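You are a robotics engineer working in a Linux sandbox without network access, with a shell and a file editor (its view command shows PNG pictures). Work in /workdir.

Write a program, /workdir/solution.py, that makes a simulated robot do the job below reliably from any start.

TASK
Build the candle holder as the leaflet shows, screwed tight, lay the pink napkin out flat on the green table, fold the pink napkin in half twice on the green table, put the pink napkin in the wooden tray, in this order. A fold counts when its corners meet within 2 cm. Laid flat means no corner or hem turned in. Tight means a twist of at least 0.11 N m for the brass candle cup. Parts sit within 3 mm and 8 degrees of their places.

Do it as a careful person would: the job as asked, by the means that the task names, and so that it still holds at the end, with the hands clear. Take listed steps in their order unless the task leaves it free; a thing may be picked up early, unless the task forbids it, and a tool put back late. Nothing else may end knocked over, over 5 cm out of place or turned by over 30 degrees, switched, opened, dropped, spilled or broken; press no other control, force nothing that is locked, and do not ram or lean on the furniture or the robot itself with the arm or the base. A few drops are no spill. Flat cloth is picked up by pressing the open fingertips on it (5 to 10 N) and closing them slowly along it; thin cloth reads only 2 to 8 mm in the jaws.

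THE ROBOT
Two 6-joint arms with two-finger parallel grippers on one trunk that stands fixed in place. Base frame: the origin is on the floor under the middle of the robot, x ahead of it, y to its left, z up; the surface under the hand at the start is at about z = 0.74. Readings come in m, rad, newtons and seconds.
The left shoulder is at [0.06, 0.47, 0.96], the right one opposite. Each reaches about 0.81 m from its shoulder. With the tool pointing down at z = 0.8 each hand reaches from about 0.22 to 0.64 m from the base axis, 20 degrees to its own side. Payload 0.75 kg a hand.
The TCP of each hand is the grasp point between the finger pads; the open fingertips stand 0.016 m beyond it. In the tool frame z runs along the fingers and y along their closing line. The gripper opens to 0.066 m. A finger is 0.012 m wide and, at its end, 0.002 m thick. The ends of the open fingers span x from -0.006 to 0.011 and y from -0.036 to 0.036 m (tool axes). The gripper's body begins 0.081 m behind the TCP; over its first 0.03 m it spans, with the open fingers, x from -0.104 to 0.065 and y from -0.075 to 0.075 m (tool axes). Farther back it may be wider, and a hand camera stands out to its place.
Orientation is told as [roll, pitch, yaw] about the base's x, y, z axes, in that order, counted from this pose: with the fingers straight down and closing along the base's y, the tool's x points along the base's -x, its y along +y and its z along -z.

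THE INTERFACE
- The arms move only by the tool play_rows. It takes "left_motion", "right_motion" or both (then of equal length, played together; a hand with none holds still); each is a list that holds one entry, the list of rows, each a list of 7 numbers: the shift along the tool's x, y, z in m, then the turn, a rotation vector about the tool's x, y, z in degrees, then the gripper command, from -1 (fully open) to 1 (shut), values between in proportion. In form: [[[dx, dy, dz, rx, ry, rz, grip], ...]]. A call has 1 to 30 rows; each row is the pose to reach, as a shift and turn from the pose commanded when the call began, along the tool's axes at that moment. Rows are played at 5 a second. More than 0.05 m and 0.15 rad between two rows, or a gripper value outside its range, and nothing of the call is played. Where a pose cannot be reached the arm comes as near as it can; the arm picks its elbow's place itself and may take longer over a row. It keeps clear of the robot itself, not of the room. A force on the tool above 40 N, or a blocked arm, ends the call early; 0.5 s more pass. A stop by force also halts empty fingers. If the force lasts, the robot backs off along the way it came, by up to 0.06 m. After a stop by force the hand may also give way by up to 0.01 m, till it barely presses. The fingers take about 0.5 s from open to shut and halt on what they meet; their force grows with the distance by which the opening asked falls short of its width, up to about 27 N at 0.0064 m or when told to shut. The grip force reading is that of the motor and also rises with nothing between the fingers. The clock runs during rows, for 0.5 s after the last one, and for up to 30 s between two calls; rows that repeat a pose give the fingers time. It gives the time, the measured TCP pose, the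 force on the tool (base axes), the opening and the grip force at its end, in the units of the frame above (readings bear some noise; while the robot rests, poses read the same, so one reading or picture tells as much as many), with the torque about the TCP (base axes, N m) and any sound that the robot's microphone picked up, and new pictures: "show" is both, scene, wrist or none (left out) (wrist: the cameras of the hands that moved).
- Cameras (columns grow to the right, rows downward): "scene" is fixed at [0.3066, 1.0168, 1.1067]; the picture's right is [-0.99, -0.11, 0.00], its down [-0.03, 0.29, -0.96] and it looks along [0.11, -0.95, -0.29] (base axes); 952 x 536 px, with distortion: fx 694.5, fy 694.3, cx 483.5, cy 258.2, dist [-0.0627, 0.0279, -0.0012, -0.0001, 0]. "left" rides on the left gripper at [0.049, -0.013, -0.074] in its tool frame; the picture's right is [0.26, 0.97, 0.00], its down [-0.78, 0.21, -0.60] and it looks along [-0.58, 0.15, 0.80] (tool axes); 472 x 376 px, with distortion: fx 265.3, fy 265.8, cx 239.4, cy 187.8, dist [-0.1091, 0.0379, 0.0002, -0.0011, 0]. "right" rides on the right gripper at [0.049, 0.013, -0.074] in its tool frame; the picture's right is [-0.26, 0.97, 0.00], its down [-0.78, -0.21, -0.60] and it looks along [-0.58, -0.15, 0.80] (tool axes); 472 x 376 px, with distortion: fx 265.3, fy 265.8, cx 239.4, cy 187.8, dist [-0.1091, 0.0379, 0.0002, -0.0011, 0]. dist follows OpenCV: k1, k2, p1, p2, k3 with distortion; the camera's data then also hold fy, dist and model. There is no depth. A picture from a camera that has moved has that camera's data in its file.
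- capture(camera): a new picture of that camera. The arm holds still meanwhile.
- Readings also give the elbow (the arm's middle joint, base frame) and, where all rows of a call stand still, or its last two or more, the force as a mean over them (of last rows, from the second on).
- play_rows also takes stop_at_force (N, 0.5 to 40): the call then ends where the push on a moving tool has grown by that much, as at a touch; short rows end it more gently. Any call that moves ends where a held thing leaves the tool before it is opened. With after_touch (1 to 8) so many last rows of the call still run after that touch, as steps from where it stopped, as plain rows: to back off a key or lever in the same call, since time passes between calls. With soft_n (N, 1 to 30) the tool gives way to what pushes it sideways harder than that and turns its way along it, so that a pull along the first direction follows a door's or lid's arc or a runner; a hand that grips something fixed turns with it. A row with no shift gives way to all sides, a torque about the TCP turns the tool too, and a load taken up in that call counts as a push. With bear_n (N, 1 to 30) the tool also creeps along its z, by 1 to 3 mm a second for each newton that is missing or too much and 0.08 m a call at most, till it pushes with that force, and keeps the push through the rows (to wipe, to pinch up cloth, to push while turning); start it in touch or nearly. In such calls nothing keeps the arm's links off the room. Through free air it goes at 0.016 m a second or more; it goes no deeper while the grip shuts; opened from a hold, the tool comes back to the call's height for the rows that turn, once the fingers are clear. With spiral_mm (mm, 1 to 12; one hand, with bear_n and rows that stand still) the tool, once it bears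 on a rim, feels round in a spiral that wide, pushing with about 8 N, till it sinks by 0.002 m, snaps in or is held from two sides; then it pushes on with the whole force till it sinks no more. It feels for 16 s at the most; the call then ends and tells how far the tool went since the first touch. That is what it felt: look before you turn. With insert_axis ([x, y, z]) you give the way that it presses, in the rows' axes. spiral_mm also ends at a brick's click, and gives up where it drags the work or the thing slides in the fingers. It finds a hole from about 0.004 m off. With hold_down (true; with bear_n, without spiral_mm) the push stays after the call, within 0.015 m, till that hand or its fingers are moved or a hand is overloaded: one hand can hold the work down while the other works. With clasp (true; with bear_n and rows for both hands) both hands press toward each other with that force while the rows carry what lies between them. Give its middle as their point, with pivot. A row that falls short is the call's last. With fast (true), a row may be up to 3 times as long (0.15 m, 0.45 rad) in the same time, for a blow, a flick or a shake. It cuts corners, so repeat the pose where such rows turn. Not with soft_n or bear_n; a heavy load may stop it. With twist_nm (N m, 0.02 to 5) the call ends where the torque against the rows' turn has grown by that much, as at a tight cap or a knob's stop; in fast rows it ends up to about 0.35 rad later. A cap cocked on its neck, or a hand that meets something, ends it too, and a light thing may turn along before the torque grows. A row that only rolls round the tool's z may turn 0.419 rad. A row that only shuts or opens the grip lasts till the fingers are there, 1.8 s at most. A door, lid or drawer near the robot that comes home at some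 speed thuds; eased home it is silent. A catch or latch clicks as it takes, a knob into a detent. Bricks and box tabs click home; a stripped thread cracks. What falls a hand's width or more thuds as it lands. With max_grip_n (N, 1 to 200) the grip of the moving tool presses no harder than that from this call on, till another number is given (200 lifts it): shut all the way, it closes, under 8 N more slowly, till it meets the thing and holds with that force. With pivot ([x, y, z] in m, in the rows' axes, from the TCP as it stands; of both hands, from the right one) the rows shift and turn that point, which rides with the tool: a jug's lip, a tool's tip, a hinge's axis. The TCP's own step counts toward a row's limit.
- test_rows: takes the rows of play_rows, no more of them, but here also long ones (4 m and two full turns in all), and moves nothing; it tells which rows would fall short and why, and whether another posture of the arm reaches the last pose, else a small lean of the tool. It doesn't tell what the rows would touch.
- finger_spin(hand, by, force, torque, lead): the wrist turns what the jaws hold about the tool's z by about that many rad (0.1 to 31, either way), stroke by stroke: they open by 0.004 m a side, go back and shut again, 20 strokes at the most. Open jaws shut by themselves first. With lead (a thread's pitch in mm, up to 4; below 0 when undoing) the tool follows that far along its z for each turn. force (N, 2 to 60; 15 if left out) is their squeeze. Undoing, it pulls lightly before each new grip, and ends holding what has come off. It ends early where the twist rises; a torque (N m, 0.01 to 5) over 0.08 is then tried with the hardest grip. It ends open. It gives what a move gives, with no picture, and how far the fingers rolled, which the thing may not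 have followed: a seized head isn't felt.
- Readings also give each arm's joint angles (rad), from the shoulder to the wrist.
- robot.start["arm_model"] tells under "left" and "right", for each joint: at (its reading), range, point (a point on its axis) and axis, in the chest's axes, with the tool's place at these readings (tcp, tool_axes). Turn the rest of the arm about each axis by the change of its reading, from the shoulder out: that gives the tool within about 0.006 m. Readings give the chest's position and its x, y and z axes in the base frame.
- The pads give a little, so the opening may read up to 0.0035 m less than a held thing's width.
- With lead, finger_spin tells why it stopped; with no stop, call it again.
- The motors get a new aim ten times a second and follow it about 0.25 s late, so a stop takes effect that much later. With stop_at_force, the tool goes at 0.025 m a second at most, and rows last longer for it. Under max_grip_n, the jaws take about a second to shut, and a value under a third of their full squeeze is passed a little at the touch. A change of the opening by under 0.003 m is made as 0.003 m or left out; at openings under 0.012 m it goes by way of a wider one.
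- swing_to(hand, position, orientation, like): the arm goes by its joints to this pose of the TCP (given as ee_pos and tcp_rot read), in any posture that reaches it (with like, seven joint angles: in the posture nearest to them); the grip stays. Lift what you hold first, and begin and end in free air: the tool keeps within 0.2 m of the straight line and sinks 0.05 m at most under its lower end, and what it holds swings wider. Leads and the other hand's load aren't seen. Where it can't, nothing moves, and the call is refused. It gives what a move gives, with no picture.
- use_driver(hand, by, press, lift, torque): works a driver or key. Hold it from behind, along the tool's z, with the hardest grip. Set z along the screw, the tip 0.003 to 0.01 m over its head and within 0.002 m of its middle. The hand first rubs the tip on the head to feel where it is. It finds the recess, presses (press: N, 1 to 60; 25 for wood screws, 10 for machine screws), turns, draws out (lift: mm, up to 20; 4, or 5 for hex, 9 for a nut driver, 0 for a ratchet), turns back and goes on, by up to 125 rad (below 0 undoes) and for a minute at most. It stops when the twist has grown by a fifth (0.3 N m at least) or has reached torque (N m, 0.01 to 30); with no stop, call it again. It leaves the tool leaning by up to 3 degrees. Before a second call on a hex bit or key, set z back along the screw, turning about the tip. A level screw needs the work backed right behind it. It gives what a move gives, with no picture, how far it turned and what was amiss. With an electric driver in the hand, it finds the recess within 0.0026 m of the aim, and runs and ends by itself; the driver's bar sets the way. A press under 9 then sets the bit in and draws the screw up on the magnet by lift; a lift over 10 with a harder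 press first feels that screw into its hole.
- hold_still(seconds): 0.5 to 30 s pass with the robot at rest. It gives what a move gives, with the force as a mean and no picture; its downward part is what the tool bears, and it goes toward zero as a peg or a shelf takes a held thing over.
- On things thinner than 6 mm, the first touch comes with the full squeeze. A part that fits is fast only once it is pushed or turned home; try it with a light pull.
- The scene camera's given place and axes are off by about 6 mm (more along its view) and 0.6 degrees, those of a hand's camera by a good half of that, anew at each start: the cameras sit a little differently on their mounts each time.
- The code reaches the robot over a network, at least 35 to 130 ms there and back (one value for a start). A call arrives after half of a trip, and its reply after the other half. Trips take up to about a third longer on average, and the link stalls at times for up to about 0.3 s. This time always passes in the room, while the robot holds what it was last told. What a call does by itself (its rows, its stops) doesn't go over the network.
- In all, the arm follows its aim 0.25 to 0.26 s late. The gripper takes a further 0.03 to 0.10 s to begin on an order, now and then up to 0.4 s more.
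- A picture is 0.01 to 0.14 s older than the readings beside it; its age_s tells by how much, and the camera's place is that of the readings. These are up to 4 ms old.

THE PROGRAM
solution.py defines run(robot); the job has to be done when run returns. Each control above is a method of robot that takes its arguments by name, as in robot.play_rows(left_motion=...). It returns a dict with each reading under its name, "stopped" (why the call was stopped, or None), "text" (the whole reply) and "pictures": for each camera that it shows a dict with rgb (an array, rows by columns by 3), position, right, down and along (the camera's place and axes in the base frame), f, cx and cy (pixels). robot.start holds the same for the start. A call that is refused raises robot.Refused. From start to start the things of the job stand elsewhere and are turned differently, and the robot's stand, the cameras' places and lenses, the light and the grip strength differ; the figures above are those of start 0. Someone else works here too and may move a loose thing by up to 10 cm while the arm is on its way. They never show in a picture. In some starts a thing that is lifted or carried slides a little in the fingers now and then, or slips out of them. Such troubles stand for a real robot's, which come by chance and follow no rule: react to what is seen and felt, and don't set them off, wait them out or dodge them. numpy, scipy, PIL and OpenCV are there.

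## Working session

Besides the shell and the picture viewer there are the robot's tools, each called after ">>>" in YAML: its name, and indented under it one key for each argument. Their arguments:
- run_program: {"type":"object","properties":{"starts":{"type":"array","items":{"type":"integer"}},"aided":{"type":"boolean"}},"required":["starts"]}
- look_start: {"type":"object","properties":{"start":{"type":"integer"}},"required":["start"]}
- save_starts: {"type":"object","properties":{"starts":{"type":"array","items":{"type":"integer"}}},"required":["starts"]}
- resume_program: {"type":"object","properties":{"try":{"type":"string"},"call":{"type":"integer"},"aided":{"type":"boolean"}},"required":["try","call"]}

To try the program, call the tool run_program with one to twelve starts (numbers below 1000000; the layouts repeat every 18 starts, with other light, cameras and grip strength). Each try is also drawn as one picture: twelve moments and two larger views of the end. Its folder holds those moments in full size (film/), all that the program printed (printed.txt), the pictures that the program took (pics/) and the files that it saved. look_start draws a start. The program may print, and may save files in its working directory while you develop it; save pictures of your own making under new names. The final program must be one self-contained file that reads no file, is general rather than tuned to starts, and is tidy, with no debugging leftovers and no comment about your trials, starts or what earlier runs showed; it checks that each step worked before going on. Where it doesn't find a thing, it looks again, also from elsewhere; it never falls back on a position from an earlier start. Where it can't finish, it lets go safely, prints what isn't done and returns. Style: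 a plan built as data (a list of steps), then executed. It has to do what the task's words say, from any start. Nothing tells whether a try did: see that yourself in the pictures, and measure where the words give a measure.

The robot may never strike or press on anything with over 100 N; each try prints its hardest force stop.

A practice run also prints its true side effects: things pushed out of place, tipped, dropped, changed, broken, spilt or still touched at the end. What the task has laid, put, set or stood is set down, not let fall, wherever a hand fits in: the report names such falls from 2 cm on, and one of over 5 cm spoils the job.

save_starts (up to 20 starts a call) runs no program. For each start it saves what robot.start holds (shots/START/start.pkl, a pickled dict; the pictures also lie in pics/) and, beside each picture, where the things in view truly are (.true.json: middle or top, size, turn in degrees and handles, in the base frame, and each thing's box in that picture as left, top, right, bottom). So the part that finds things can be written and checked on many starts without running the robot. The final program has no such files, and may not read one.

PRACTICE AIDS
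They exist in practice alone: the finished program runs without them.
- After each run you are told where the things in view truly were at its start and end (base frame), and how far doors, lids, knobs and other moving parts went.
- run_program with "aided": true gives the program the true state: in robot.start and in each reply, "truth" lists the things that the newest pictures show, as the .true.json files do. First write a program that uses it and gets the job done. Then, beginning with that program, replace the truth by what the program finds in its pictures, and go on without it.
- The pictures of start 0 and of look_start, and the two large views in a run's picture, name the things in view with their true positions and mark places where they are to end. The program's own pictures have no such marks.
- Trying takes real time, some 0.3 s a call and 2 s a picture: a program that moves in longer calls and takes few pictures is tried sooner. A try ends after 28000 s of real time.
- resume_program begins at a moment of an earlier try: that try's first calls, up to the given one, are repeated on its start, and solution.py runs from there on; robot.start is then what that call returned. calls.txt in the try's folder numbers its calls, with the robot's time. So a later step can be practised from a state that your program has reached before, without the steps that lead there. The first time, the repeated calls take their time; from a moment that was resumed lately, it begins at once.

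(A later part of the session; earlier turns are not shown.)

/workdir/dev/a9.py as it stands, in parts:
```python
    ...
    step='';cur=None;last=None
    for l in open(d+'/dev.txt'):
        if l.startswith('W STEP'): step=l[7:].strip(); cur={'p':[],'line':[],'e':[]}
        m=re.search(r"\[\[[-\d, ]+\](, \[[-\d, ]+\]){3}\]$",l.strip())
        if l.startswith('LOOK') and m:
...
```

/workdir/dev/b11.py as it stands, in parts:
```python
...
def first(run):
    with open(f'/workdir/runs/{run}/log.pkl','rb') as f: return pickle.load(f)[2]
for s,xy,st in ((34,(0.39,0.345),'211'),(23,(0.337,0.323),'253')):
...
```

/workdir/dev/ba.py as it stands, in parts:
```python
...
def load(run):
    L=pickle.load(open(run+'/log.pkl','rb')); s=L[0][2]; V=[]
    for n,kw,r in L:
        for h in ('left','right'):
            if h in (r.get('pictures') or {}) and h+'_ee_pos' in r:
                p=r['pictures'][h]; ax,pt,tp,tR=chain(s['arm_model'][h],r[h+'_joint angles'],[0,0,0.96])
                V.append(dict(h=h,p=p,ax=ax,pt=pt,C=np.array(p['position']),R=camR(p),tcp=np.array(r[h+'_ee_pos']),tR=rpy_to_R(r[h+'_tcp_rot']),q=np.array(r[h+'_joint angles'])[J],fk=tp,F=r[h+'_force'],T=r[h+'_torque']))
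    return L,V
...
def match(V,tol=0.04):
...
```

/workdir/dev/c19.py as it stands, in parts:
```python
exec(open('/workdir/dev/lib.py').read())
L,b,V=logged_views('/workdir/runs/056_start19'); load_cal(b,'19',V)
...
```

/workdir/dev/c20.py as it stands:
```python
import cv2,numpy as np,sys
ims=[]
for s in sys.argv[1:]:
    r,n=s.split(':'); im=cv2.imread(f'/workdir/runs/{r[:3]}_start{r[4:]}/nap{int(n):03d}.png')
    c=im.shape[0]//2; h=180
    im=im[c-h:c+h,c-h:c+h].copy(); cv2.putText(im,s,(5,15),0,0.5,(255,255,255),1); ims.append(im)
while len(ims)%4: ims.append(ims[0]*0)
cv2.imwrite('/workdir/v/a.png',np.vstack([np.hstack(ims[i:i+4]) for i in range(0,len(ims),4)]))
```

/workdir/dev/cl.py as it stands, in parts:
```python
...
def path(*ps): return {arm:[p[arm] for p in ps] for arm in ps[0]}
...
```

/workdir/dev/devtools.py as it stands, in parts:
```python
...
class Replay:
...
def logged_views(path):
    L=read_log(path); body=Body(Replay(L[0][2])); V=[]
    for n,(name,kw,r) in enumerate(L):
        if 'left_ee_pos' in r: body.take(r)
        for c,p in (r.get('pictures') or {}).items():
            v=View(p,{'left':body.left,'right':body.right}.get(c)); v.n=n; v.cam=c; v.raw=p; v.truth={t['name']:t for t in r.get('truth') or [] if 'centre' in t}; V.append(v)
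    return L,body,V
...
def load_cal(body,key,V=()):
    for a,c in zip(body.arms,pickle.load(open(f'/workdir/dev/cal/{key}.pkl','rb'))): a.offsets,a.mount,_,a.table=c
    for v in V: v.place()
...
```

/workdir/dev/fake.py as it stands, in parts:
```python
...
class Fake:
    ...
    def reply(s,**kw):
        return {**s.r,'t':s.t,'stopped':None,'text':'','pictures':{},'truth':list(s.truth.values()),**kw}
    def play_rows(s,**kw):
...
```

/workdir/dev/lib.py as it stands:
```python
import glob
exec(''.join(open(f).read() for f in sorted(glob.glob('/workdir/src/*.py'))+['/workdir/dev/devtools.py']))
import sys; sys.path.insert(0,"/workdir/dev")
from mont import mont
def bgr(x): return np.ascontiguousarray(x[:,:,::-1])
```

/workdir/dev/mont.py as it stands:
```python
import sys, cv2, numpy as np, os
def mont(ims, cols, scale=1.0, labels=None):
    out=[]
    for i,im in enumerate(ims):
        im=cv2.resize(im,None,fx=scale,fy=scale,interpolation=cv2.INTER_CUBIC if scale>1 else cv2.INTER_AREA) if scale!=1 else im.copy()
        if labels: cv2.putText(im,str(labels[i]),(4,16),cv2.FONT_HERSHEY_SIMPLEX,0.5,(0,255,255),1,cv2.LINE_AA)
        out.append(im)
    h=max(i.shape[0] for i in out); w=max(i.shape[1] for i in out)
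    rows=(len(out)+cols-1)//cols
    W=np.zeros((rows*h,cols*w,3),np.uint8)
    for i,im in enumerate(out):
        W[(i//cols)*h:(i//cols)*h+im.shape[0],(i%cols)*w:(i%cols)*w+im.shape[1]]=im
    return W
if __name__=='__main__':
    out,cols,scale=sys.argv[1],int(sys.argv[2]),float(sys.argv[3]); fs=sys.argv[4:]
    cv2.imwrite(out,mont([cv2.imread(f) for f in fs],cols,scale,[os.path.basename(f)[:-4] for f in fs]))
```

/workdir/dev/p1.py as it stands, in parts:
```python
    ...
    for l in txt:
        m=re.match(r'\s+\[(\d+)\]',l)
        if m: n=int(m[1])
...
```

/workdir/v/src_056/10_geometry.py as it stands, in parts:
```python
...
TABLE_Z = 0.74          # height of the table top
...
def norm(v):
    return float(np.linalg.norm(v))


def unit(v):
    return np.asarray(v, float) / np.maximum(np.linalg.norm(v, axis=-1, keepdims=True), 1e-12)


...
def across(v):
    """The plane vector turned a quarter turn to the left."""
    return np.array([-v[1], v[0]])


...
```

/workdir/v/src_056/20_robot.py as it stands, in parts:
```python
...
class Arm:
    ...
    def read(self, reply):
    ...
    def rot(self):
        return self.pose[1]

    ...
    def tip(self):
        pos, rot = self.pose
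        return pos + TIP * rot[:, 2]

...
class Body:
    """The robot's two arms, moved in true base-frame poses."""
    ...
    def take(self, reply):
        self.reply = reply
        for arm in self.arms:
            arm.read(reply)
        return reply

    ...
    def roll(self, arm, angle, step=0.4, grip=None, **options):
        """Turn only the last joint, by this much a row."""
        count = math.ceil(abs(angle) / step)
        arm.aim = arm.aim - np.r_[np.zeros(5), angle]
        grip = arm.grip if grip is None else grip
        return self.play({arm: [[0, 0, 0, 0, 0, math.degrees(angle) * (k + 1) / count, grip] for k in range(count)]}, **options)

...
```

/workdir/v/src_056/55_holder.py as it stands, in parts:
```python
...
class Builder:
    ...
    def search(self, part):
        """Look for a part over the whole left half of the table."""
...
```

```bash
cd /workdir; cat > dev/c21.py <<'E'
exec(open('/workdir/dev/lib.py').read())
import re,ast
RX=r"\[\[[-\d, ]+\](, \[[-\d, ]+\]){3}\]$"
def replies(path):
    out=[]
    with open(path+'/log.pkl','rb') as f:
        while True:
            try: x=pickle.load(f)
            except Exception: break
            x[2].pop('pictures',None); out.append(x)
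    return out
for d in sorted(glob.glob('runs/05[56]_start*')):
    L=replies(d); body=Body(Replay(L[0][2])); load_cal(body,d.split('start')[1])
    cur=None; n=0
    for l in open(d+'/dev.txt'):
        m=re.match(r'\s+\[(\d+)\]',l)
        if m:
            n=int(m.group(1))
            if cur is not None and ' l:9 ' in l and 'n' not in cur: cur['n']=n
        if l.startswith('LOOK'):
            m=re.search(RX,l.strip()); c=np.array(ast.literal_eval(m.group(0)),float)/1000; area=float(l.split()[5]); cur=None
        if l.startswith('W sweep'):
            pl=[np.array(x.split(),float) for x in re.findall(r'\[([-\d\. ]+)\]',l)[-2:]]
            cur=dict(hem=int(l.split()[2]),pl=pl,sw=l.split()[4])
        if l.startswith('W pinch') and cur and 'n' in cur:
            w=ast.literal_eval('['+l.split('[')[-1]); out=''
            for k,arm in enumerate(body.arms):
                body.take(L[cur['n']][2]); tip=arm.tip[:2]; rot=arm.rot
                # inward direction from true corners
                sides=[(c[i,:2],c[(i+1)%4,:2]) for i in range(4)]; ctr=c[:,:2].mean(0)
                a,b=min(sides,key=lambda s:norm((s[0]+s[1])/2-np.mean(cur['pl'],0))); inn=across(unit(b-a)); inn*=np.sign(inn@(ctr-a))
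                out+=f" | {arm.name[0]} plan {1000*(cur['pl'][k]-a)@inn:4.0f} tip {1000*(tip-a)@inn:4.0f} d {1000*(tip-cur['pl'][k])@inn:3.0f} x.in {rot[:2,0]@inn:4.1f} z.in {rot[:2,2]@inn:5.2f} tilt {rot[2,1]:5.2f} z {1000*(arm.tip[2]-TABLE_Z):2.0f} w {1000*w[k]:4.1f}"
            if area>0.9 or min(w)<0.0008: print(d[5:].replace('start',''),cur['n'],'hem',f"{cur['hem']:2}",area,out,'EMPTY'*(min(w)<0.0008))
            cur=None
E
python3 dev/c21.py
```

```text
055_18 375 hem  1 0.94  | l plan   21 tip   20 d  -1 x.in  1.0 z.in -0.10 tilt  0.00 z -2 w  2.3 | r plan   28 tip   25 d  -3 x.in  1.0 z.in  0.00 tilt  0.00 z -3 w  2.1 
055_20 405 hem  1 0.908  | l plan   20 tip   16 d  -4 x.in  1.0 z.in -0.00 tilt -0.01 z  2 w  2.2 | r plan   18 tip   13 d  -5 x.in  1.0 z.in -0.10 tilt  0.01 z  4 w  2.2 
055_21 374 hem  1 0.99  | l plan    8 tip    6 d  -2 x.in  1.0 z.in -0.21 tilt -0.01 z  3 w  2.0 | r plan   12 tip    9 d  -2 x.in  0.9 z.in -0.39 tilt -0.00 z  5 w  2.3 
055_23 550 hem  1 0.901  | l plan   -8 tip  -12 d  -4 x.in  1.0 z.in -0.11 tilt -0.01 z  1 w  2.1 | r plan    7 tip    1 d  -6 x.in  0.9 z.in -0.30 tilt  0.01 z  4 w  1.9 
055_23 789 hem -1 0.904  | l plan   18 tip   22 d   5 x.in -1.0 z.in  0.00 tilt -0.00 z  1 w  1.9 | r plan   22 tip   24 d   2 x.in -1.0 z.in -0.00 tilt  0.00 z  1 w  1.9 
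055_25 414 hem  1 0.911  | l plan   15 tip    9 d  -6 x.in  1.0 z.in -0.20 tilt -0.00 z  4 w  0.0 | r plan   15 tip   11 d  -4 x.in  0.9 z.in -0.39 tilt  0.01 z  3 w  2.2 EMPTY
055_25 429 hem  1 0.921  | l plan   18 tip   15 d  -3 x.in  1.0 z.in -0.20 tilt -0.00 z  4 w  1.9 | r plan   13 tip    8 d  -5 x.in  0.9 z.in -0.40 tilt  0.01 z  4 w  1.9 
055_25 520 hem  1 0.911  | l plan   13 tip    8 d  -5 x.in  1.0 z.in -0.00 tilt -0.01 z  2 w  0.0 | r plan   -1 tip   -7 d  -5 x.in  0.9 z.in -0.49 tilt  0.01 z  4 w  1.9 EMPTY
055_25 535 hem  1 0.936  | l plan   13 tip    7 d  -6 x.in  1.0 z.in -0.00 tilt -0.00 z  2 w  0.0 | r plan   -5 tip  -11 d  -7 x.in  0.9 z.in -0.49 tilt  0.01 z  4 w  1.9 EMPTY
055_25 550 hem  1 0.954  | l plan   14 tip    9 d  -5 x.in  1.0 z.in -0.01 tilt -0.01 z  3 w  1.9 | r plan   -4 tip   -9 d  -5 x.in  0.8 z.in -0.57 tilt  0.01 z  6 w  1.9 
055_25 582 hem -1 0.998  | l plan    3 tip   10 d   7 x.in -0.9 z.in  0.40 tilt  0.00 z  6 w  1.9 | r plan    3 tip    1 d  -2 x.in  0.8 z.in -0.65 tilt -0.01 z  8 w  1.9 
055_26 426 hem  1 0.955  | l plan   14 tip   11 d  -3 x.in  1.0 z.in -0.10 tilt -0.00 z  1 w  2.0 | r plan   17 tip    7 d  -9 x.in  1.0 z.in -0.00 tilt  0.01 z  2 w  0.0 EMPTY
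055_26 442 hem -1 0.935  | l plan   13 tip   17 d   4 x.in -1.0 z.in  0.00 tilt -0.01 z  1 w  2.2 | r plan   19 tip   22 d   3 x.in -1.0 z.in -0.20 tilt -0.00 z  1 w  2.0 
056_22 519 hem  1 0.912  | l plan   21 tip   19 d  -2 x.in  1.0 z.in  0.00 tilt -0.01 z -3 w  2.0 | r plan   17 tip   15 d  -2 x.in  0.9 z.in -0.30 tilt  0.01 z  1 w  1.7 
056_24 442 hem -1 0.992  | l plan   11 tip   13 d   2 x.in -1.0 z.in -0.20 tilt -0.01 z -0 w  2.0 | r plan    9 tip   11 d   2 x.in -1.0 z.in  0.01 tilt  0.00 z  1 w  1.9 
056_24 464 hem -1 0.973  | l plan   -2 tip    0 d   2 x.in -0.9 z.in -0.29 tilt -0.02 z  0 w  0.0 | r plan    5 tip    7 d   2 x.in -1.0 z.in  0.00 tilt  0.02 z  2 w  1.7 EMPTY
056_24 479 hem  1 0.943  | l plan    4 tip    3 d  -1 x.in  1.0 z.in -0.09 tilt  0.00 z -2 w  1.9 | r plan   -0 tip   -4 d  -4 x.in  1.0 z.in -0.00 tilt  0.01 z  1 w  2.7 
056_24 529 hem -1 1.003  | l plan    7 tip    8 d   1 x.in -1.0 z.in -0.20 tilt -0.01 z -0 w  2.0 | r plan    8 tip   11 d   3 x.in -1.0 z.in  0.01 tilt  0.00 z  1 w  2.0 
056_24 575 hem  1 0.982  | l plan   -4 tip   -6 d  -2 x.in  1.0 z.in -0.09 tilt  0.01 z -2 w  1.7 | r plan   -2 tip   -3 d  -1 x.in  1.0 z.in -0.10 tilt  0.00 z  2 w  1.4 
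056_28 407 hem  1 0.976  | l plan   16 tip   16 d  -0 x.in  0.9 z.in -0.48 tilt  0.00 z  4 w  1.7 | r plan   16 tip   16 d   1 x.in  0.8 z.in -0.57 tilt  0.00 z  6 w  1.9 
056_28 563 hem  1 0.492  | l plan   11 tip    7 d  -4 x.in  1.0 z.in -0.01 tilt -0.00 z  1 w  0.0 | r plan   14 tip   11 d  -4 x.in  1.0 z.in -0.00 tilt  0.01 z  1 w  1.9 EMPTY
056_28 638 hem -1 0.9  | l plan    4 tip    4 d   0 x.in -1.0 z.in  0.01 tilt -0.01 z  1 w  0.0 | r plan   -6 tip   -2 d   4 x.in -1.0 z.in  0.01 tilt  0.01 z  1 w  2.2 EMPTY
056_28 654 hem -1 0.87  | l plan    4 tip    9 d   5 x.in -0.9 z.in  0.48 tilt  0.01 z  4 w  2.6 | r plan   13 tip   13 d  -0 x.in -0.8 z.in -0.57 tilt  0.00 z  3 w  0.0 EMPTY
056_30 393 hem -1 0.996  | l plan    8 tip   11 d   3 x.in -1.0 z.in  0.00 tilt -0.01 z  1 w  2.0 | r plan   11 tip   14 d   3 x.in -1.0 z.in  0.00 tilt  0.02 z  2 w  2.0 
056_30 441 hem  1 0.961  | l plan    6 tip   -3 d  -9 x.in  0.7 z.in -0.60 tilt -0.01 z  8 w  1.8 | r plan    8 tip    9 d   0 x.in  0.9 z.in  0.20 tilt  0.00 z  2 w  2.0 
056_33 656 hem  1 0.511  | l plan   -3 tip   -4 d  -1 x.in  0.9 z.in  0.01 tilt  0.00 z -2 w  0.0 | r plan  -47 tip  -48 d  -1 x.in  1.0 z.in  0.20 tilt  0.00 z -3 w  2.0 EMPTY
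056_34 583 hem -1 0.999  | l plan    8 tip   11 d   3 x.in -1.0 z.in  0.00 tilt -0.01 z  0 w  1.9 | r plan   11 tip   12 d   1 x.in -1.0 z.in  0.00 tilt  0.02 z  1 w  2.2 
056_34 605 hem  1 0.997  | l plan   -2 tip   -1 d   1 x.in  1.0 z.in -0.29 tilt -0.00 z  2 w  1.9 | r plan   14 tip   11 d  -3 x.in  0.9 z.in -0.30 tilt  0.01 z  3 w  2.2 
056_34 660 hem -1 1.004  | l plan   -5 tip   -1 d   4 x.in -1.0 z.in  0.00 tilt -0.00 z  0 w  1.9 | r plan    5 tip    9 d   4 x.in -1.0 z.in -0.00 tilt -0.00 z  0 w  0.0 EMPTY
056_34 676 hem -1 0.951  | l plan   11 tip   12 d   1 x.in -0.9 z.in -0.40 tilt -0.01 z  2 w  2.2 | r plan   17 tip   23 d   6 x.in -1.0 z.in  0.30 tilt  0.01 z  3 w  1.9 
056_35 502 hem -1 0.196  | l plan   35 tip   34 d  -1 x.in  0.8 z.in -0.54 tilt -0.00 z  5 w  0.0 | r plan -122 tip -121 d   1 x.in -0.3 z.in -0.02 tilt  0.01 z  3 w  2.2 EMPTY
056_35 591 hem  1 0.907  | l plan   17 tip   14 d  -3 x.in  1.0 z.in -0.20 tilt  0.00 z  3 w  2.1 | r plan   17 tip   13 d  -4 x.in  1.0 z.in -0.00 tilt  0.00 z  1 w  1.9 
056_39 413 hem -1 0.863  | l plan   14 tip   16 d   2 x.in -0.9 z.in -0.40 tilt -0.00 z  1 w  2.0 | r plan   14 tip   21 d   7 x.in -0.9 z.in  0.39 tilt  0.01 z  5 w  0.3 EMPTY
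056_39 455 hem -1 0.956  | l plan   10 tip   13 d   3 x.in -0.9 z.in -0.49 tilt -0.00 z  1 w  2.0 | r plan   12 tip   20 d   8 x.in -1.0 z.in  0.01 tilt -0.00 z  2 w  2.0 
056_39 477 hem  1 0.981  | l plan   -0 tip   -6 d  -6 x.in  0.9 z.in -0.40 tilt -0.00 z  4 w  2.0 | r plan  -27 tip  -35 d  -8 x.in  0.9 z.in -0.49 tilt -0.01 z  7 w  0.0 EMPTY
056_39 492 hem  1 0.974  | l plan   -2 tip   -9 d  -7 x.in  0.9 z.in -0.40 tilt -0.01 z  4 w  1.7 | r plan  -25 tip  -33 d  -8 x.in  0.9 z.in -0.49 tilt -0.00 z  6 w  2.0 
056_39 514 hem -1 0.991  | l plan   18 tip   20 d   3 x.in -1.0 z.in  0.00 tilt -0.00 z  0 w  2.4 | r plan   20 tip   23 d   3 x.in -1.0 z.in -0.00 tilt  0.00 z  1 w  2.0 
056_39 536 hem  1 0.999  | l plan    1 tip   -3 d  -4 x.in  0.9 z.in -0.39 tilt  0.00 z  4 w  2.0 | r plan  -14 tip  -19 d  -5 x.in  0.7 z.in -0.63 tilt  0.00 z  8 w  0.0 EMPTY
056_39 551 hem -1 0.992  | l plan   20 tip   24 d   4 x.in -1.0 z.in  0.00 tilt -0.01 z  1 w  2.0 | r plan   19 tip   21 d   2 x.in -1.0 z.in -0.00 tilt  0.01 z  1 w  2.0 
056_39 573 hem  1 0.952  | l plan   -1 tip   -7 d  -6 x.in  0.9 z.in -0.40 tilt -0.01 z  4 w  1.7 | r plan  -17 tip  -21 d  -4 x.in  0.9 z.in -0.49 tilt  0.00 z  6 w  2.0 
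056_39 595 hem  1 0.994  | l plan    2 tip   -3 d  -5 x.in  0.9 z.in -0.40 tilt -0.01 z  4 w  2.0 | r plan  -18 tip  -23 d  -5 x.in  0.9 z.in -0.48 tilt -0.00 z  6 w  0.0 EMPTY
056_39 611 hem -1 0.984  | l plan   11 tip   18 d   6 x.in -0.9 z.in  0.49 tilt -0.01 z  5 w  2.0 | r plan   14 tip   16 d   2 x.in -0.9 z.in -0.49 tilt  0.01 z  2 w  2.0 
056_39 634 hem -1 0.964  | l plan   -7 tip   -6 d   0 x.in -0.9 z.in -0.30 tilt -0.00 z  1 w  2.0 | r plan    8 tip   14 d   7 x.in -0.9 z.in  0.30 tilt  0.00 z  5 w  2.0 
056_39 656 hem  1 0.967  | l plan   -1 tip   -5 d  -4 x.in  1.0 z.in -0.11 tilt -0.00 z  2 w  2.0 | r plan  -14 tip  -20 d  -6 x.in  0.9 z.in -0.49 tilt  0.00 z  6 w  1.7 
056_43 656 hem -1 0.892  | l plan   11 tip   16 d   5 x.in -1.0 z.in -0.00 tilt -0.00 z  1 w  0.0 | r plan   15 tip   20 d   5 x.in -1.0 z.in -0.00 tilt  0.01 z  2 w  2.0 EMPTY
056_43 671 hem -1 0.913  | l plan   13 tip   17 d   4 x.in -1.0 z.in -0.01 tilt -0.00 z  1 w  0.0 | r plan   17 tip   20 d   3 x.in -1.0 z.in  0.00 tilt  0.01 z  2 w  2.0 EMPTY
056_43 686 hem -1 0.92  | l plan   13 tip   16 d   2 x.in -1.0 z.in  0.00 tilt -0.01 z  1 w  2.0 | r plan   17 tip   22 d   5 x.in -1.0 z.in  0.00 tilt  0.01 z  2 w  2.0 
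```

```bash
cd /workdir; sed -i 's/h=180/h=int(__import__("os").environ.get("H",180))/; s/len(ims)%4/len(ims)%W/; s/ims\[i:i+4\]/ims[i:i+W]/; s/len(ims),4)/len(ims),W)/; 2i W=int(__import__("os").environ.get("W",4))' dev/c20.py; H=230 W=3 python3 dev/c20.py 056_39:449 056_39:472 056_39:531 056_39:590 056_43:651 056_43:666
```

```text
(no output)
```

View /workdir/v/a.png

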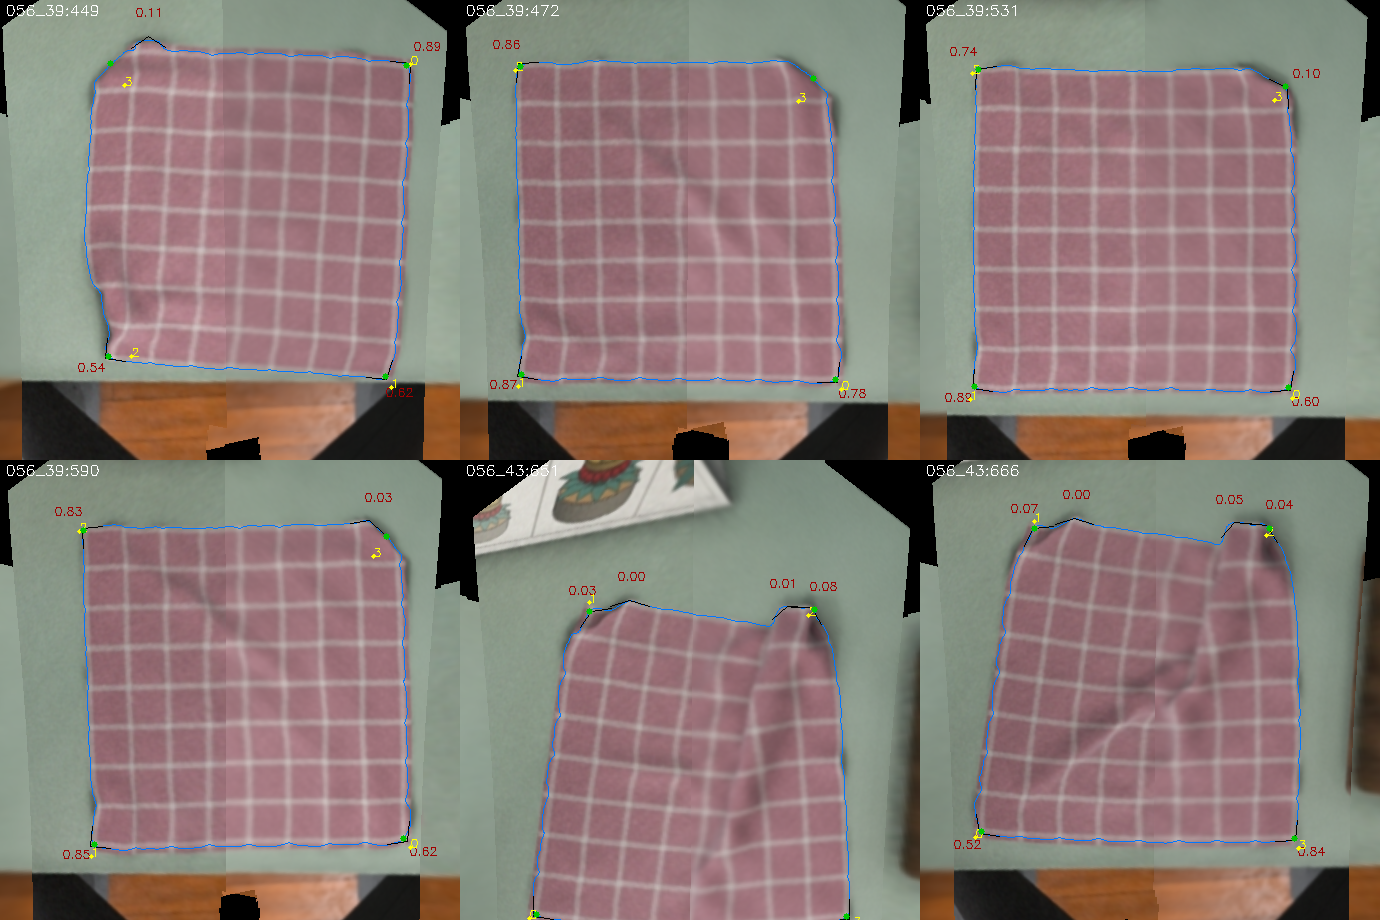

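```bash
cd /workdir; cat > dev/c22.py <<'E'
import glob,re,ast,numpy as np
RX=r"\[\[[-\d, ]+\](, \[[-\d, ]+\]){3}\]$"
rows=[]
for d in sorted(glob.glob('runs/056_start*')):
    ls=[l for l in open(d+'/dev.txt') if l.startswith(('LOOK','W STEP','W sweep','W square'))]
    for i,l in enumerate(ls):
        if l.startswith('LOOK') and '] [[' in l:
            c=np.array(ast.literal_eval(re.search(RX,l.strip()).group(0)),float)
            g=re.findall(r'\[([-\d\. ]+)\]',l); S=np.array(g[0].split(),float); D=np.array(g[1].split(),float)
            t=np.array(ast.literal_eval(re.search(r'\[\[[-\d\., ]+\], \[[-\d\., ]+\]\]',l).group(0)))
            ts=np.linalg.norm((c-np.roll(c,1,0))[:,:2],axis=1); td=np.linalg.norm((c[:2]-c[2:])[:,:2],axis=1)
            rows.append((t[0].min(),f"{d[-2:]} {l.split()[1]} a{l.split()[5]:5} side {S.min():.0f} pair {min(S[0]+S[2],S[1]+S[3])/2:.0f} diag {D.min():.0f} tip {t[0].min():5.2f} line {t[1].min():.2f} | true side {ts.min():.0f} pair {min(ts[0]+ts[2],ts[1]+ts[3])/2:.0f} diag {td.min():.0f} z {c[:,2].max():.0f} -> {ls[i+1][2:9] if i+1<len(ls) else ''}"))
for r in rows:
    if r[0]>0.2: print(r[1])
E
python3 dev/c22.py
```

```text
22 320 a0.986 side 307 pair 310 diag 435 tip  0.85 line 0.77 | true side 313 pair 319 diag 447 z 10 -> square 
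22 330 a1.004 side 311 pair 314 diag 445 tip  0.83 line 0.78 | true side 317 pair 322 diag 456 z 10 -> STEP fo
22 502 a0.951 side 280 pair 294 diag 417 tip  0.76 line 0.55 | true side 276 pair 299 diag 416 z 2 -> square 
22 549 a0.987 side 308 pair 312 diag 441 tip  0.50 line 0.67 | true side 311 pair 316 diag 449 z 1 -> STEP fo
24 417 a0.965 side 298 pair 300 diag 423 tip  0.54 line 0.29 | true side 287 pair 298 diag 420 z 2 -> square 
24 427 a0.979 side 301 pair 304 diag 427 tip  0.57 line 0.31 | true side 294 pair 305 diag 430 z 2 -> square 
24 437 a0.992 side 306 pair 311 diag 432 tip  0.46 line 0.34 | true side 295 pair 308 diag 428 z 9 -> sweep -
24 474 a0.943 side 277 pair 297 diag 401 tip  0.55 line 0.30 | true side 266 pair 289 diag 381 z 15 -> sweep 1
24 500 a0.986 side 300 pair 306 diag 417 tip  0.48 line 0.33 | true side 291 pair 300 diag 411 z 10 -> square 
24 512 a1.005 side 304 pair 312 diag 435 tip  0.70 line 0.33 | true side 292 pair 305 diag 429 z 8 -> square 
24 524 a1.003 side 305 pair 313 diag 437 tip  0.69 line 0.34 | true side 293 pair 305 diag 430 z 8 -> sweep -
24 558 a0.983 side 297 pair 301 diag 437 tip  0.31 line 0.37 | true side 275 pair 285 diag 420 z 1 -> square 
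24 570 a0.982 side 304 pair 305 diag 437 tip  0.38 line 0.38 | true side 275 pair 285 diag 420 z 1 -> sweep 1
24 612 a0.991 side 302 pair 306 diag 436 tip  0.46 line 0.57 | true side 303 pair 305 diag 421 z 14 -> STEP fo
24 727 a0.969 side 287 pair 299 diag 426 tip  0.76 line 0.36 | true side 288 pair 297 diag 421 z 16 -> square 
24 739 a0.974 side 295 pair 304 diag 427 tip  0.87 line 0.34 | true side 288 pair 301 diag 415 z 16 -> STEP se
28 378 a0.978 side 290 pair 298 diag 421 tip  0.65 line 0.56 | true side 298 pair 308 diag 420 z 9 -> square 
28 390 a0.992 side 287 pair 302 diag 435 tip  0.31 line 0.62 | true side 299 pair 311 diag 435 z 7 -> square 
28 424 a0.99  side 302 pair 308 diag 434 tip  0.76 line 0.79 | true side 306 pair 314 diag 446 z 10 -> square 
28 435 a0.999 side 307 pair 310 diag 441 tip  0.57 line 0.75 | true side 311 pair 316 diag 446 z 10 -> STEP fo
28 621 a0.969 side 296 pair 300 diag 417 tip  0.25 line 0.31 | true side 289 pair 296 diag 401 z 9 -> square 
28 687 a0.974 side 303 pair 308 diag 432 tip  0.67 line 0.73 | true side 311 pair 317 diag 443 z 7 -> STEP fo
29 365 a0.973 side 307 pair 308 diag 437 tip  0.45 line 0.70 | true side 317 pair 317 diag 450 z 1 -> STEP fo
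29 506 a0.951 side 293 pair 302 diag 422 tip  0.48 line 0.45 | true side 308 pair 315 diag 445 z 3 -> square 
29 518 a0.991 side 307 pair 312 diag 437 tip  0.65 line 0.69 | true side 317 pair 322 diag 452 z 2 -> STEP fo
30 376 a0.983 side 291 pair 302 diag 425 tip  0.90 line 0.29 | true side 288 pair 303 diag 413 z 2 -> square 
30 411 a0.965 side 304 pair 308 diag 437 tip  0.34 line 0.38 | true side 294 pair 308 diag 431 z 2 -> square 
30 423 a0.968 side 303 pair 308 diag 437 tip  0.72 line 0.43 | true side 295 pair 308 diag 432 z 2 -> square 
30 435 a0.961 side 302 pair 308 diag 438 tip  0.69 line 0.35 | true side 294 pair 308 diag 435 z 2 -> sweep 1
30 483 a0.987 side 307 pair 310 diag 439 tip  0.53 line 0.75 | true side 313 pair 318 diag 452 z 1 -> STEP fo
33 426 a0.968 side 289 pair 296 diag 423 tip  0.52 line 0.24 | true side 307 pair 310 diag 437 z 10 -> square 
33 438 a0.977 side 306 pair 309 diag 422 tip  0.60 line 0.70 | true side 315 pair 316 diag 435 z 10 -> square 
33 450 a1.014 side 312 pair 315 diag 442 tip  0.53 line 0.86 | true side 321 pair 323 diag 454 z 11 -> STEP fo
33 554 a0.97  side 298 pair 304 diag 433 tip  0.54 line 0.75 | true side 305 pair 313 diag 439 z 10 -> STEP fo
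34 353 a1.008 side 310 pair 314 diag 438 tip  0.83 line 0.69 | true side 317 pair 320 diag 449 z 6 -> STEP fo
34 566 a0.991 side 294 pair 299 diag 430 tip  0.49 line 0.53 | true side 291 pair 305 diag 419 z 4 -> square 
34 643 a0.994 side 302 pair 304 diag 433 tip  0.31 line 0.61 | true side 314 pair 315 diag 438 z 13 -> square 
34 693 a1.013 side 306 pair 310 diag 437 tip  0.33 line 0.71 | true side 309 pair 311 diag 438 z 14 -> square 
34 703 a1.007 side 308 pair 312 diag 439 tip  0.31 line 0.80 | true side 312 pair 314 diag 444 z 12 -> square 
34 713 a1.013 side 313 pair 314 diag 441 tip  0.29 line 0.79 | true side 314 pair 316 diag 442 z 12 -> square 
34 724 a1.013 side 312 pair 314 diag 444 tip  0.32 line 0.74 | true side 314 pair 317 diag 446 z 12 -> STEP se
35 359 a0.975 side 305 pair 308 diag 430 tip  0.72 line 0.43 | true side 293 pair 308 diag 426 z 1 -> square 
35 371 a0.984 side 305 pair 310 diag 439 tip  0.76 line 0.54 | true side 294 pair 309 diag 438 z 1 -> square 
35 383 a0.992 side 308 pair 312 diag 441 tip  0.73 line 0.62 | true side 298 pair 311 diag 438 z 1 -> STEP fo
35 610 a0.981 side 295 pair 306 diag 427 tip  0.40 line 0.37 | true side 290 pair 308 diag 425 z 3 -> square 
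35 622 a0.98  side 310 pair 312 diag 435 tip  0.64 line 0.72 | true side 318 pair 320 diag 447 z 4 -> square 
35 632 a0.999 side 312 pair 312 diag 442 tip  0.68 line 0.78 | true side 320 pair 321 diag 454 z 3 -> STEP fo
39 698 a0.993 side 296 pair 305 diag 434 tip  0.54 line 0.72 | true side 300 pair 312 diag 435 z 13 -> STEP fo
43 370 a0.971 side 306 pair 308 diag 429 tip  0.72 line 0.66 | true side 312 pair 315 diag 443 z 13 -> square 
43 382 a1.0   side 310 pair 312 diag 442 tip  0.84 line 0.78 | true side 316 pair 321 diag 455 z 12 -> STEP fo
43 482 a0.956 side 270 pair 290 diag 397 tip  0.22 line 0.28 | true side 253 pair 288 diag 380 z 3 -> square 
43 517 a0.977 side 307 pair 309 diag 434 tip  0.60 line 0.75 | true side 317 pair 318 diag 448 z 6 -> square 
43 529 a0.986 side 308 pair 310 diag 439 tip  0.63 line 0.73 | true side 319 pair 319 diag 451 z 6 -> STEP fo
43 703 a0.998 side 280 pair 298 diag 420 tip  0.55 line 0.20 | true side 279 pair 302 diag 395 z 4 -> STEP se
```

```bash
cd /workdir; cat dev/b1.py | head -40; grep -n "def fit_rectangle" -A16 src/10_geometry.py; cat src/40_seeing.py | sed -n 40,91p; sed -n 120,257p src/50_parts_seeing.py
```

```text
exec(open('/workdir/dev/lib.py').read())
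class A: pass
def mkview(t):
    v=View.__new__(View); v.rgb,v.matrix,v.dist,v.pos,v.rot,table,v.free=t; v.arm=A(); v.arm.table=table; v.size=np.array(v.rgb.shape[1::-1]); return v
def looks(test=lambda d:True):
    for f in sorted(glob.glob('/workdir/v/open/*.pkl')):
        for n,d in pickle.load(open(f,'rb')).items():
            if 'quad' in d and test(d):
                c=d['true']; own=[int(np.linalg.norm(c[:,:2]-q,axis=1).argmin()) for q in d['quad']]
                if len(set(own))<4: continue
                d['own']=own; d['tag']=f"{d['run'][1:3]}_{d['run'][9:]}:{n}"; d['c']=c[own]
                c=c[own][:,:2]; d['tdiag']=np.linalg.norm(c[:2]-c[2:],axis=1); d['tsides']=np.linalg.norm(c-np.roll(c,1,0),axis=1)
                yield d
94:def fit_rectangle(points):
95-    """The smallest rectangle round plane points: its centre, the heading nearest to x of a side, and its sizes."""
96-    centre, sizes, degrees = cv2.minAreaRect((1000 * points).astype(np.float32))
97-    quarters = round(degrees / 90)
98-    return np.array(centre) / 1000, math.radians(degrees - 90 * quarters), np.roll(sizes, quarters) / 1000
99-
100-
101-class Box:
102-    """A box, or an array of like boxes: the middle, the axes as columns, and the half sizes along them."""
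103-
104-    def __init__(self, middle, axes, half):
105-        self.middle, self.axes, self.half = np.array(middle, float), np.array(axes, float), np.array(half, float)
106-
107-    def gap(self, other):
108-        """The widest slab that fits between the two boxes; below zero where they overlap."""
109-        own, others = np.broadcast_arrays(self.axes, other.axes)
110-        a, b = np.swapaxes(own, -1, -2), np.swapaxes(others, -1, -2)


def is_cloth(tint):
    return near_colour(tint, (0.15, 0.07), (0.52, 0.19), 0.075) & (tint[..., 0] > 0.095) & (tint[..., 2] > -1.2)


def disc(radius):
    return cv2.getStructuringElement(cv2.MORPH_ELLIPSE, (2 * radius + 1,) * 2)


def grown(mask, radius):
    """The mask grown by this many pixels, or shrunk if they are below zero."""
    return (cv2.dilate if radius > 0 else cv2.erode)(mask.astype(np.uint8), disc(abs(radius))) > 0


class Map:
    """A square of a level over the table as seen from above; rows run along x and columns along y."""

    def __init__(self, views, centre, half, height=0.001, step=0.001):
        self.step, self.origin = step, np.asarray(centre)[:2] - half
        count = round(2 * half / step)
        self.xy = self.origin + step * np.stack(np.mgrid[:count, :count], -1)
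        points = np.dstack([self.xy, np.full((count, count), TABLE_Z + height)])
        self.tints = np.array([view.sample(view.tint, points) for view in views])
        self.seen = np.array([view.sample(view.free.astype(np.float32), points) > 0.99 for view in views])
        sharpness = np.array([(view.pos[2] - TABLE_Z) / np.linalg.norm(points - view.pos, axis=-1) ** 3 for view in views])
        self.best = (sharpness * self.seen).argmax(0)
        self.tint = np.take_along_axis(self.tints, self.best[None, ..., None], 0)[0]
        self.known = self.seen.any(0)

    def anywhere(self, test):
        """The pixels that pass a colour test in at least one view."""
        return np.any([test(tint) & seen for tint, seen in zip(self.tints, self.seen)], 0)

    def read(self, image, xy):
        """Values of an image of this map at an array of places."""
        pixels = (np.asarray(xy) - self.origin)[..., ::-1] / self.step
        values = pick(np.asarray(image, np.float32), pixels.reshape(1, -1, 2))
        return values.reshape(pixels.shape[:-1] + np.shape(image)[2:])

    def outline(self, mask):
        """The places along the rim of the mask's largest patch, counterclockwise, one step apart."""
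        contours = cv2.findContours(mask.astype(np.uint8), cv2.RETR_EXTERNAL, cv2.CHAIN_APPROX_NONE)[0]
        rim = self.origin + self.step * max(contours, key=cv2.contourArea)[:, 0, ::-1]
        if cv2.contourArea(rim.astype(np.float32), True) < 0:
            rim = rim[::-1]
        rim = sum(np.roll(rim, k, 0) for k in range(-2, 3)) / 5
        rim = np.r_[rim, rim[:1]]
        way = np.r_[0, np.cumsum(np.linalg.norm(np.diff(rim, axis=0), axis=1))]
        return np.stack([np.interp(np.arange(0, way[-1], self.step), way, rim[:, k]) for k in (0, 1)], 1)


    return xy[border:, border:][best], float(fit[best])


def find_stance(view, part, near, others):
    """How a part that can fall over stands or lies near a place: its middle's place, its axis, and the fit."""
    clear = open_to_view(view, (is_pink,), others) & over_table(view)
    clear &= silhouette(view, at(near), UP, [(0, 0.06), (part.height, 0.06)])
    coloured = grown(part.colour(view.tint) & clear, 12) & (np.linalg.norm(view.tint[..., :2], axis=-1) > 0.14)
    coloured = grown(grown(coloured & clear, 3), -3)

    def pose(guess, lying):
        axis = np.r_[toward(guess[2] / part.height * 2), 0] if lying else UP
        return (at(guess, part.radius) - axis * part.height / 2 if lying else at(guess)), axis

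    def overlap(guess, lying):
        drawn = silhouette(view, *pose(guess, lying), part.profile) & clear
        return np.count_nonzero(drawn & coloured) / max(np.count_nonzero(drawn | coloured), 1)

    def refined(guess, lying, first=0.012):
        fit, ways = overlap(guess, lying), np.r_[np.eye(3)[:2 + lying], -np.eye(3)[:2 + lying]]
        for step in np.geomspace(first, 0.00035, 6):
            while (best := max((overlap(guess + step * way, lying), k) for k, way in enumerate(ways)))[0] > fit:
                fit, guess = best[0], guess + step * ways[best[1]]
        return guess[:2], pose(guess, lying)[1], fit

    stances = [refined(np.r_[near, angle * part.height / 2], True) for angle in np.arange(8) * math.pi / 4]
    xy, axis, _ = max(stances, key=lambda stance: stance[2])
    stances.append(refined(np.r_[xy, heading(-axis) * part.height / 2], True, 0.003))
    return max(stances + [refined(np.r_[near, 0], False)], key=lambda stance: stance[2])


def find_leaflet(spots):
    """A box round the leaflet's board, from the spots that lie in one sloping plane; or None."""
    spots = spots[(np.abs(spots - [0.72, 0.22, 0.89]) < [0.25, 0.45, 0.135]).all(1)]
    if len(spots) < 20:
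        return None
    a, b, c = spots[np.random.default_rng(0).integers(len(spots), size=(3, 400))]
    normals = unit(np.cross(b - a, c - a))
    on = (np.abs(spots @ normals.T - dot(normals, a)) < 0.005) & (np.abs(normals[:, 0]) > 0.6)
    board = spots[on[:, on.sum(0).argmax()]]
    if len(board) < 20:
        return None
    normal = np.linalg.svd(board - board.mean(0), full_matrices=False)[2][2]
    level = unit(np.cross(UP, normal))
    axes = np.stack([level, np.cross(normal, level), normal], 1)
    low, high = (board @ axes).min(0), (board @ axes).max(0)
    return Box(axes @ (low + high) / 2, axes, np.maximum((high - low) / 2 + [0.015, 0.06, 0], [0.21, 0.16, 0]))


TRAY = 0.235            # its sides, outside
TRAY_RIM = 0.028        # heights of its rim and its floor
TRAY_FLOOR = 0.005


def is_wood(tint):
    return near_colour(tint, (0.3, -0.12), (0.52, -0.28), 0.1) & (tint[..., 2] < -0.3)


def find_tray(views, centre, colours=(is_wood,)):
    """The tray's centre and heading, if all of it shows in these colours near a place; else None."""
    top = Map(views, centre, 0.32, TRAY_RIM, 0.002)
    wood = np.any([top.anywhere(colour) for colour in colours], 0) & ~top.anywhere(is_table)
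    wood = grown(grown(grown(wood, 2), -10), 8)
    if wood.any():
        centre, angle, sizes = fit_rectangle(top.outline(wood))
        if np.abs(sizes - TRAY).max() < 0.025:
            return centre, angle
    return None


class Room:
    """What stands where on the table."""

    def __init__(self, views, spots):
        self.map = Map(views, (0.5, 0.05), 0.6, step=0.004)
        self.leaflet = find_leaflet(spots)
        self.tray = find_tray(views, (0.5, -0.32))
        self.edge = cv2.convexHull(self.map.outline(grown(grown(self.map.anywhere(is_table), -3), 3)).astype(np.float32))
        self.places, self.built = {}, []
        for part in PARTS:
            self.places[part] = find_part(views, part, (0.48, 0.25), 0.36, 0.003, others=self.others(part))[0]
        bare = self.map.anywhere(is_table)
        for part, xy in self.places.items():
            bare |= np.linalg.norm(self.map.xy - xy, axis=-1) < part.radius + 0.012
        self.space = cv2.distanceTransform(grown(grown(bare, 2), -2).astype(np.uint8), cv2.DIST_L2, 5) * self.map.step

    def things(self, but=None):
        """The place, radius and height of each loose part and of the holder as far as it is built."""
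        things = [(self.places[part], part.radius, part.height) for part in PARTS if part not in self.built + [but]]
        if but not in self.built:
            things += [(self.places[FOOT], part.radius, part.seat + part.height) for part in self.built]
        return things

    def others(self, part):
        """The place, radius and height of the things that a part could be mistaken for."""
        alike = [other for other in self.places if other.colour is part.colour and other is not part]
        return [(self.places[FOOT], other.radius, other.seat + other.height) if other in self.built
                else (self.places[other], other.radius, other.height) for other in alike]

    def boxes(self, but=None):
        """Boxes round all that the hands must keep off."""
        boxes = [slab(xy, 0, (0.9 * radius, 0.9 * radius), height) for xy, radius, height in self.things(but)]
        if self.tray:
            boxes.append(slab(*self.tray, (TRAY / 2, TRAY / 2), TRAY_RIM))
        return boxes + [self.leaflet] * (self.leaflet is not None)

    def clearance(self, centre, angle, half):
        """The room round a rectangle on the table, up to the nearest thing and up to the table's edge."""
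        corners = centre + np.array([(1, 1), (1, -1), (-1, 1), (-1, -1)]) * half @ turn(UP * angle)[:2, :2].T
        return (min(slab(centre, angle, half, 0.02).gap(box) for box in self.boxes()),
                min(cv2.pointPolygonTest(self.edge, tuple(corner), True) for corner in corners))

    def within_tray(self, places):
        """How far inside the tray's outline these places stay."""
        return TRAY / 2 - np.abs((places - self.tray[0]) @ turn(UP * self.tray[1])[:2, :2]).max()

    def floor_at(self, xy, closing):
        """The height of the table or the tray's floor under open fingers, or None if something is in their way."""
        if self.tray and self.within_tray(xy + np.outer([-0.027, 0.027], toward(closing))) > 0.018:
            return TRAY_FLOOR
        return 0.0 if min(self.clearance(xy, closing, (0.027, 0.007))) > 0.003 else None

    def free_spots(self, arm, part, radius, liking):
        """The spots in easy reach, with this much room round them, that a function of places likes best."""
        xy = self.map.xy[::3, ::3][self.space[::3, ::3] > radius + 0.012]
        far = np.linalg.norm(xy - arm.shoulder[:2], axis=1)
        room = np.where((far > 0.27) & (far < 0.53) & (xy[:, 0] > 0.29), 0.03, 0)
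        for place, own, _ in self.things(part):
            room = np.minimum(room, np.linalg.norm(xy - place, axis=1) - own - radius)
        if self.leaflet:
            above = np.c_[xy, np.full(len(xy), TABLE_Z + 0.16)]
            room = np.minimum(room, Box(above, np.eye(3), (0.115, 0.115, 0.04)).gap(self.leaflet))
        order = np.argsort(np.maximum(far - 0.46, 0) - liking(xy) - 3 * room)
        if not (room > 0.008).any():
            raise Failed("there is no room for the " + part.name)
        return xy[order[room[order] > 0.008][:60]]
```

```bash
cd /workdir; cat > dev/c23.py <<'E'
# collect twice-folded looks
exec(open('/workdir/dev/lib.py').read())
import re,ast
RX=r"\[\[[-\d, ]+\](, \[[-\d, ]+\]){3}\]$"
os.makedirs('v/fold2',exist_ok=True)
for d in sorted(glob.glob('runs/05[2-6]_start*')):
    if not os.path.exists(d+'/dev.txt') or os.path.exists(f'v/fold2/{d[5:]}.pkl'): continue
    want=[];step=''
    for l in open(d+'/dev.txt'):
        if l.startswith('W STEP'): step=l[7:].strip()
        m=re.search(RX,l.strip())
        if l.startswith('LOOK') and m and ('again' in step or 'tray' in step) and float(l.split()[5])<0.33:
            c=np.array(ast.literal_eval(m.group(0)),float)/1000; want.append((int(l.split()[1]),'T' if 'tray' in step else 'F',c))
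    if not want: continue
    try: L,b,V=logged_views(d); load_cal(b,d.split('start')[1].split('_')[0],V)
    except Exception as e: print(d,e); continue
    out=[]
    for n,kind,c in want:
        vs=[v for v in V if v.arm and v.n<=n][-2:]
        out.append(dict(run=d[5:],n=n,kind=kind,c=c,views=[(v.rgb,v.matrix,v.dist,v.pos,v.rot,v.arm.table,v.free) for v in vs]))
    pickle.dump(out,open(f'v/fold2/{d[5:]}.pkl','wb')); print(d,len(out),flush=True)
E
ls dev/cal | tr '\n' ' '; timeout 500 python3 dev/c23.py
```

```text
0.pkl 1.pkl 10.pkl 11.pkl 112.pkl 12.pkl 13.pkl 130.pkl 15.pkl 16.pkl 17.pkl 18.pkl 19.pkl 2.pkl 20.pkl 21.pkl 22.pkl 23.pkl 24.pkl 25.pkl 26.pkl 27.pkl 28.pkl 29.pkl 3.pkl 30.pkl 31.pkl 32.pkl 33.pkl 34.pkl 35.pkl 39.pkl 4.pkl 40.pkl 43.pkl 47.pkl 51.pkl 58.pkl 6.pkl 65.pkl 69.pkl 76.pkl 8.pkl 94.pkl room0.pkl room1.pkl room10.pkl room11.pkl room112.pkl room130.pkl room15.pkl room17.pkl room22.pkl room29.pkl room3.pkl room33.pkl room4.pkl room40.pkl room47.pkl room51.pkl room58.pkl room65.pkl room69.pkl room76.pkl room8.pkl room94.pkl spots1.pk spots12.pk spots2.pk spots3.pk spots4.pk spots6.pk spots8.pk runs/052_start1 1
runs/052_start11 1
runs/052_start112 1
runs/052_start130 1
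runs/052_start22 1
runs/052_start29 1
runs/052_start4 1
runs/052_start40 1
runs/052_start47 1
runs/052_start58 1
runs/052_start76 1
runs/052_start94 1
runs/053_start1 2
runs/053_start11 2
runs/053_start112 2
runs/053_start130 2
runs/053_start22 2
runs/053_start29 2
runs/053_start4 1
runs/053_start47 2
runs/053_start76 2
runs/053_start94 2
runs/054_start11 1
runs/054_start112 1
runs/054_start130 1
runs/054_start22 1
runs/054_start4 1
runs/054_start40 1
runs/054_start47 1
runs/054_start58 1
runs/054_start76 1
runs/054_start94 1
runs/055_start18 2
runs/055_start20 3
runs/055_start21 2
runs/055_start23 1
runs/055_start25 2
runs/055_start26 3
runs/055_start27 2
runs/055_start31 2
runs/055_start32 2
runs/056_start22 2
runs/056_start29 4
runs/056_start30 2
runs/056_start33 2
runs/056_start34 2
runs/056_start35 4
runs/056_start39 1
```

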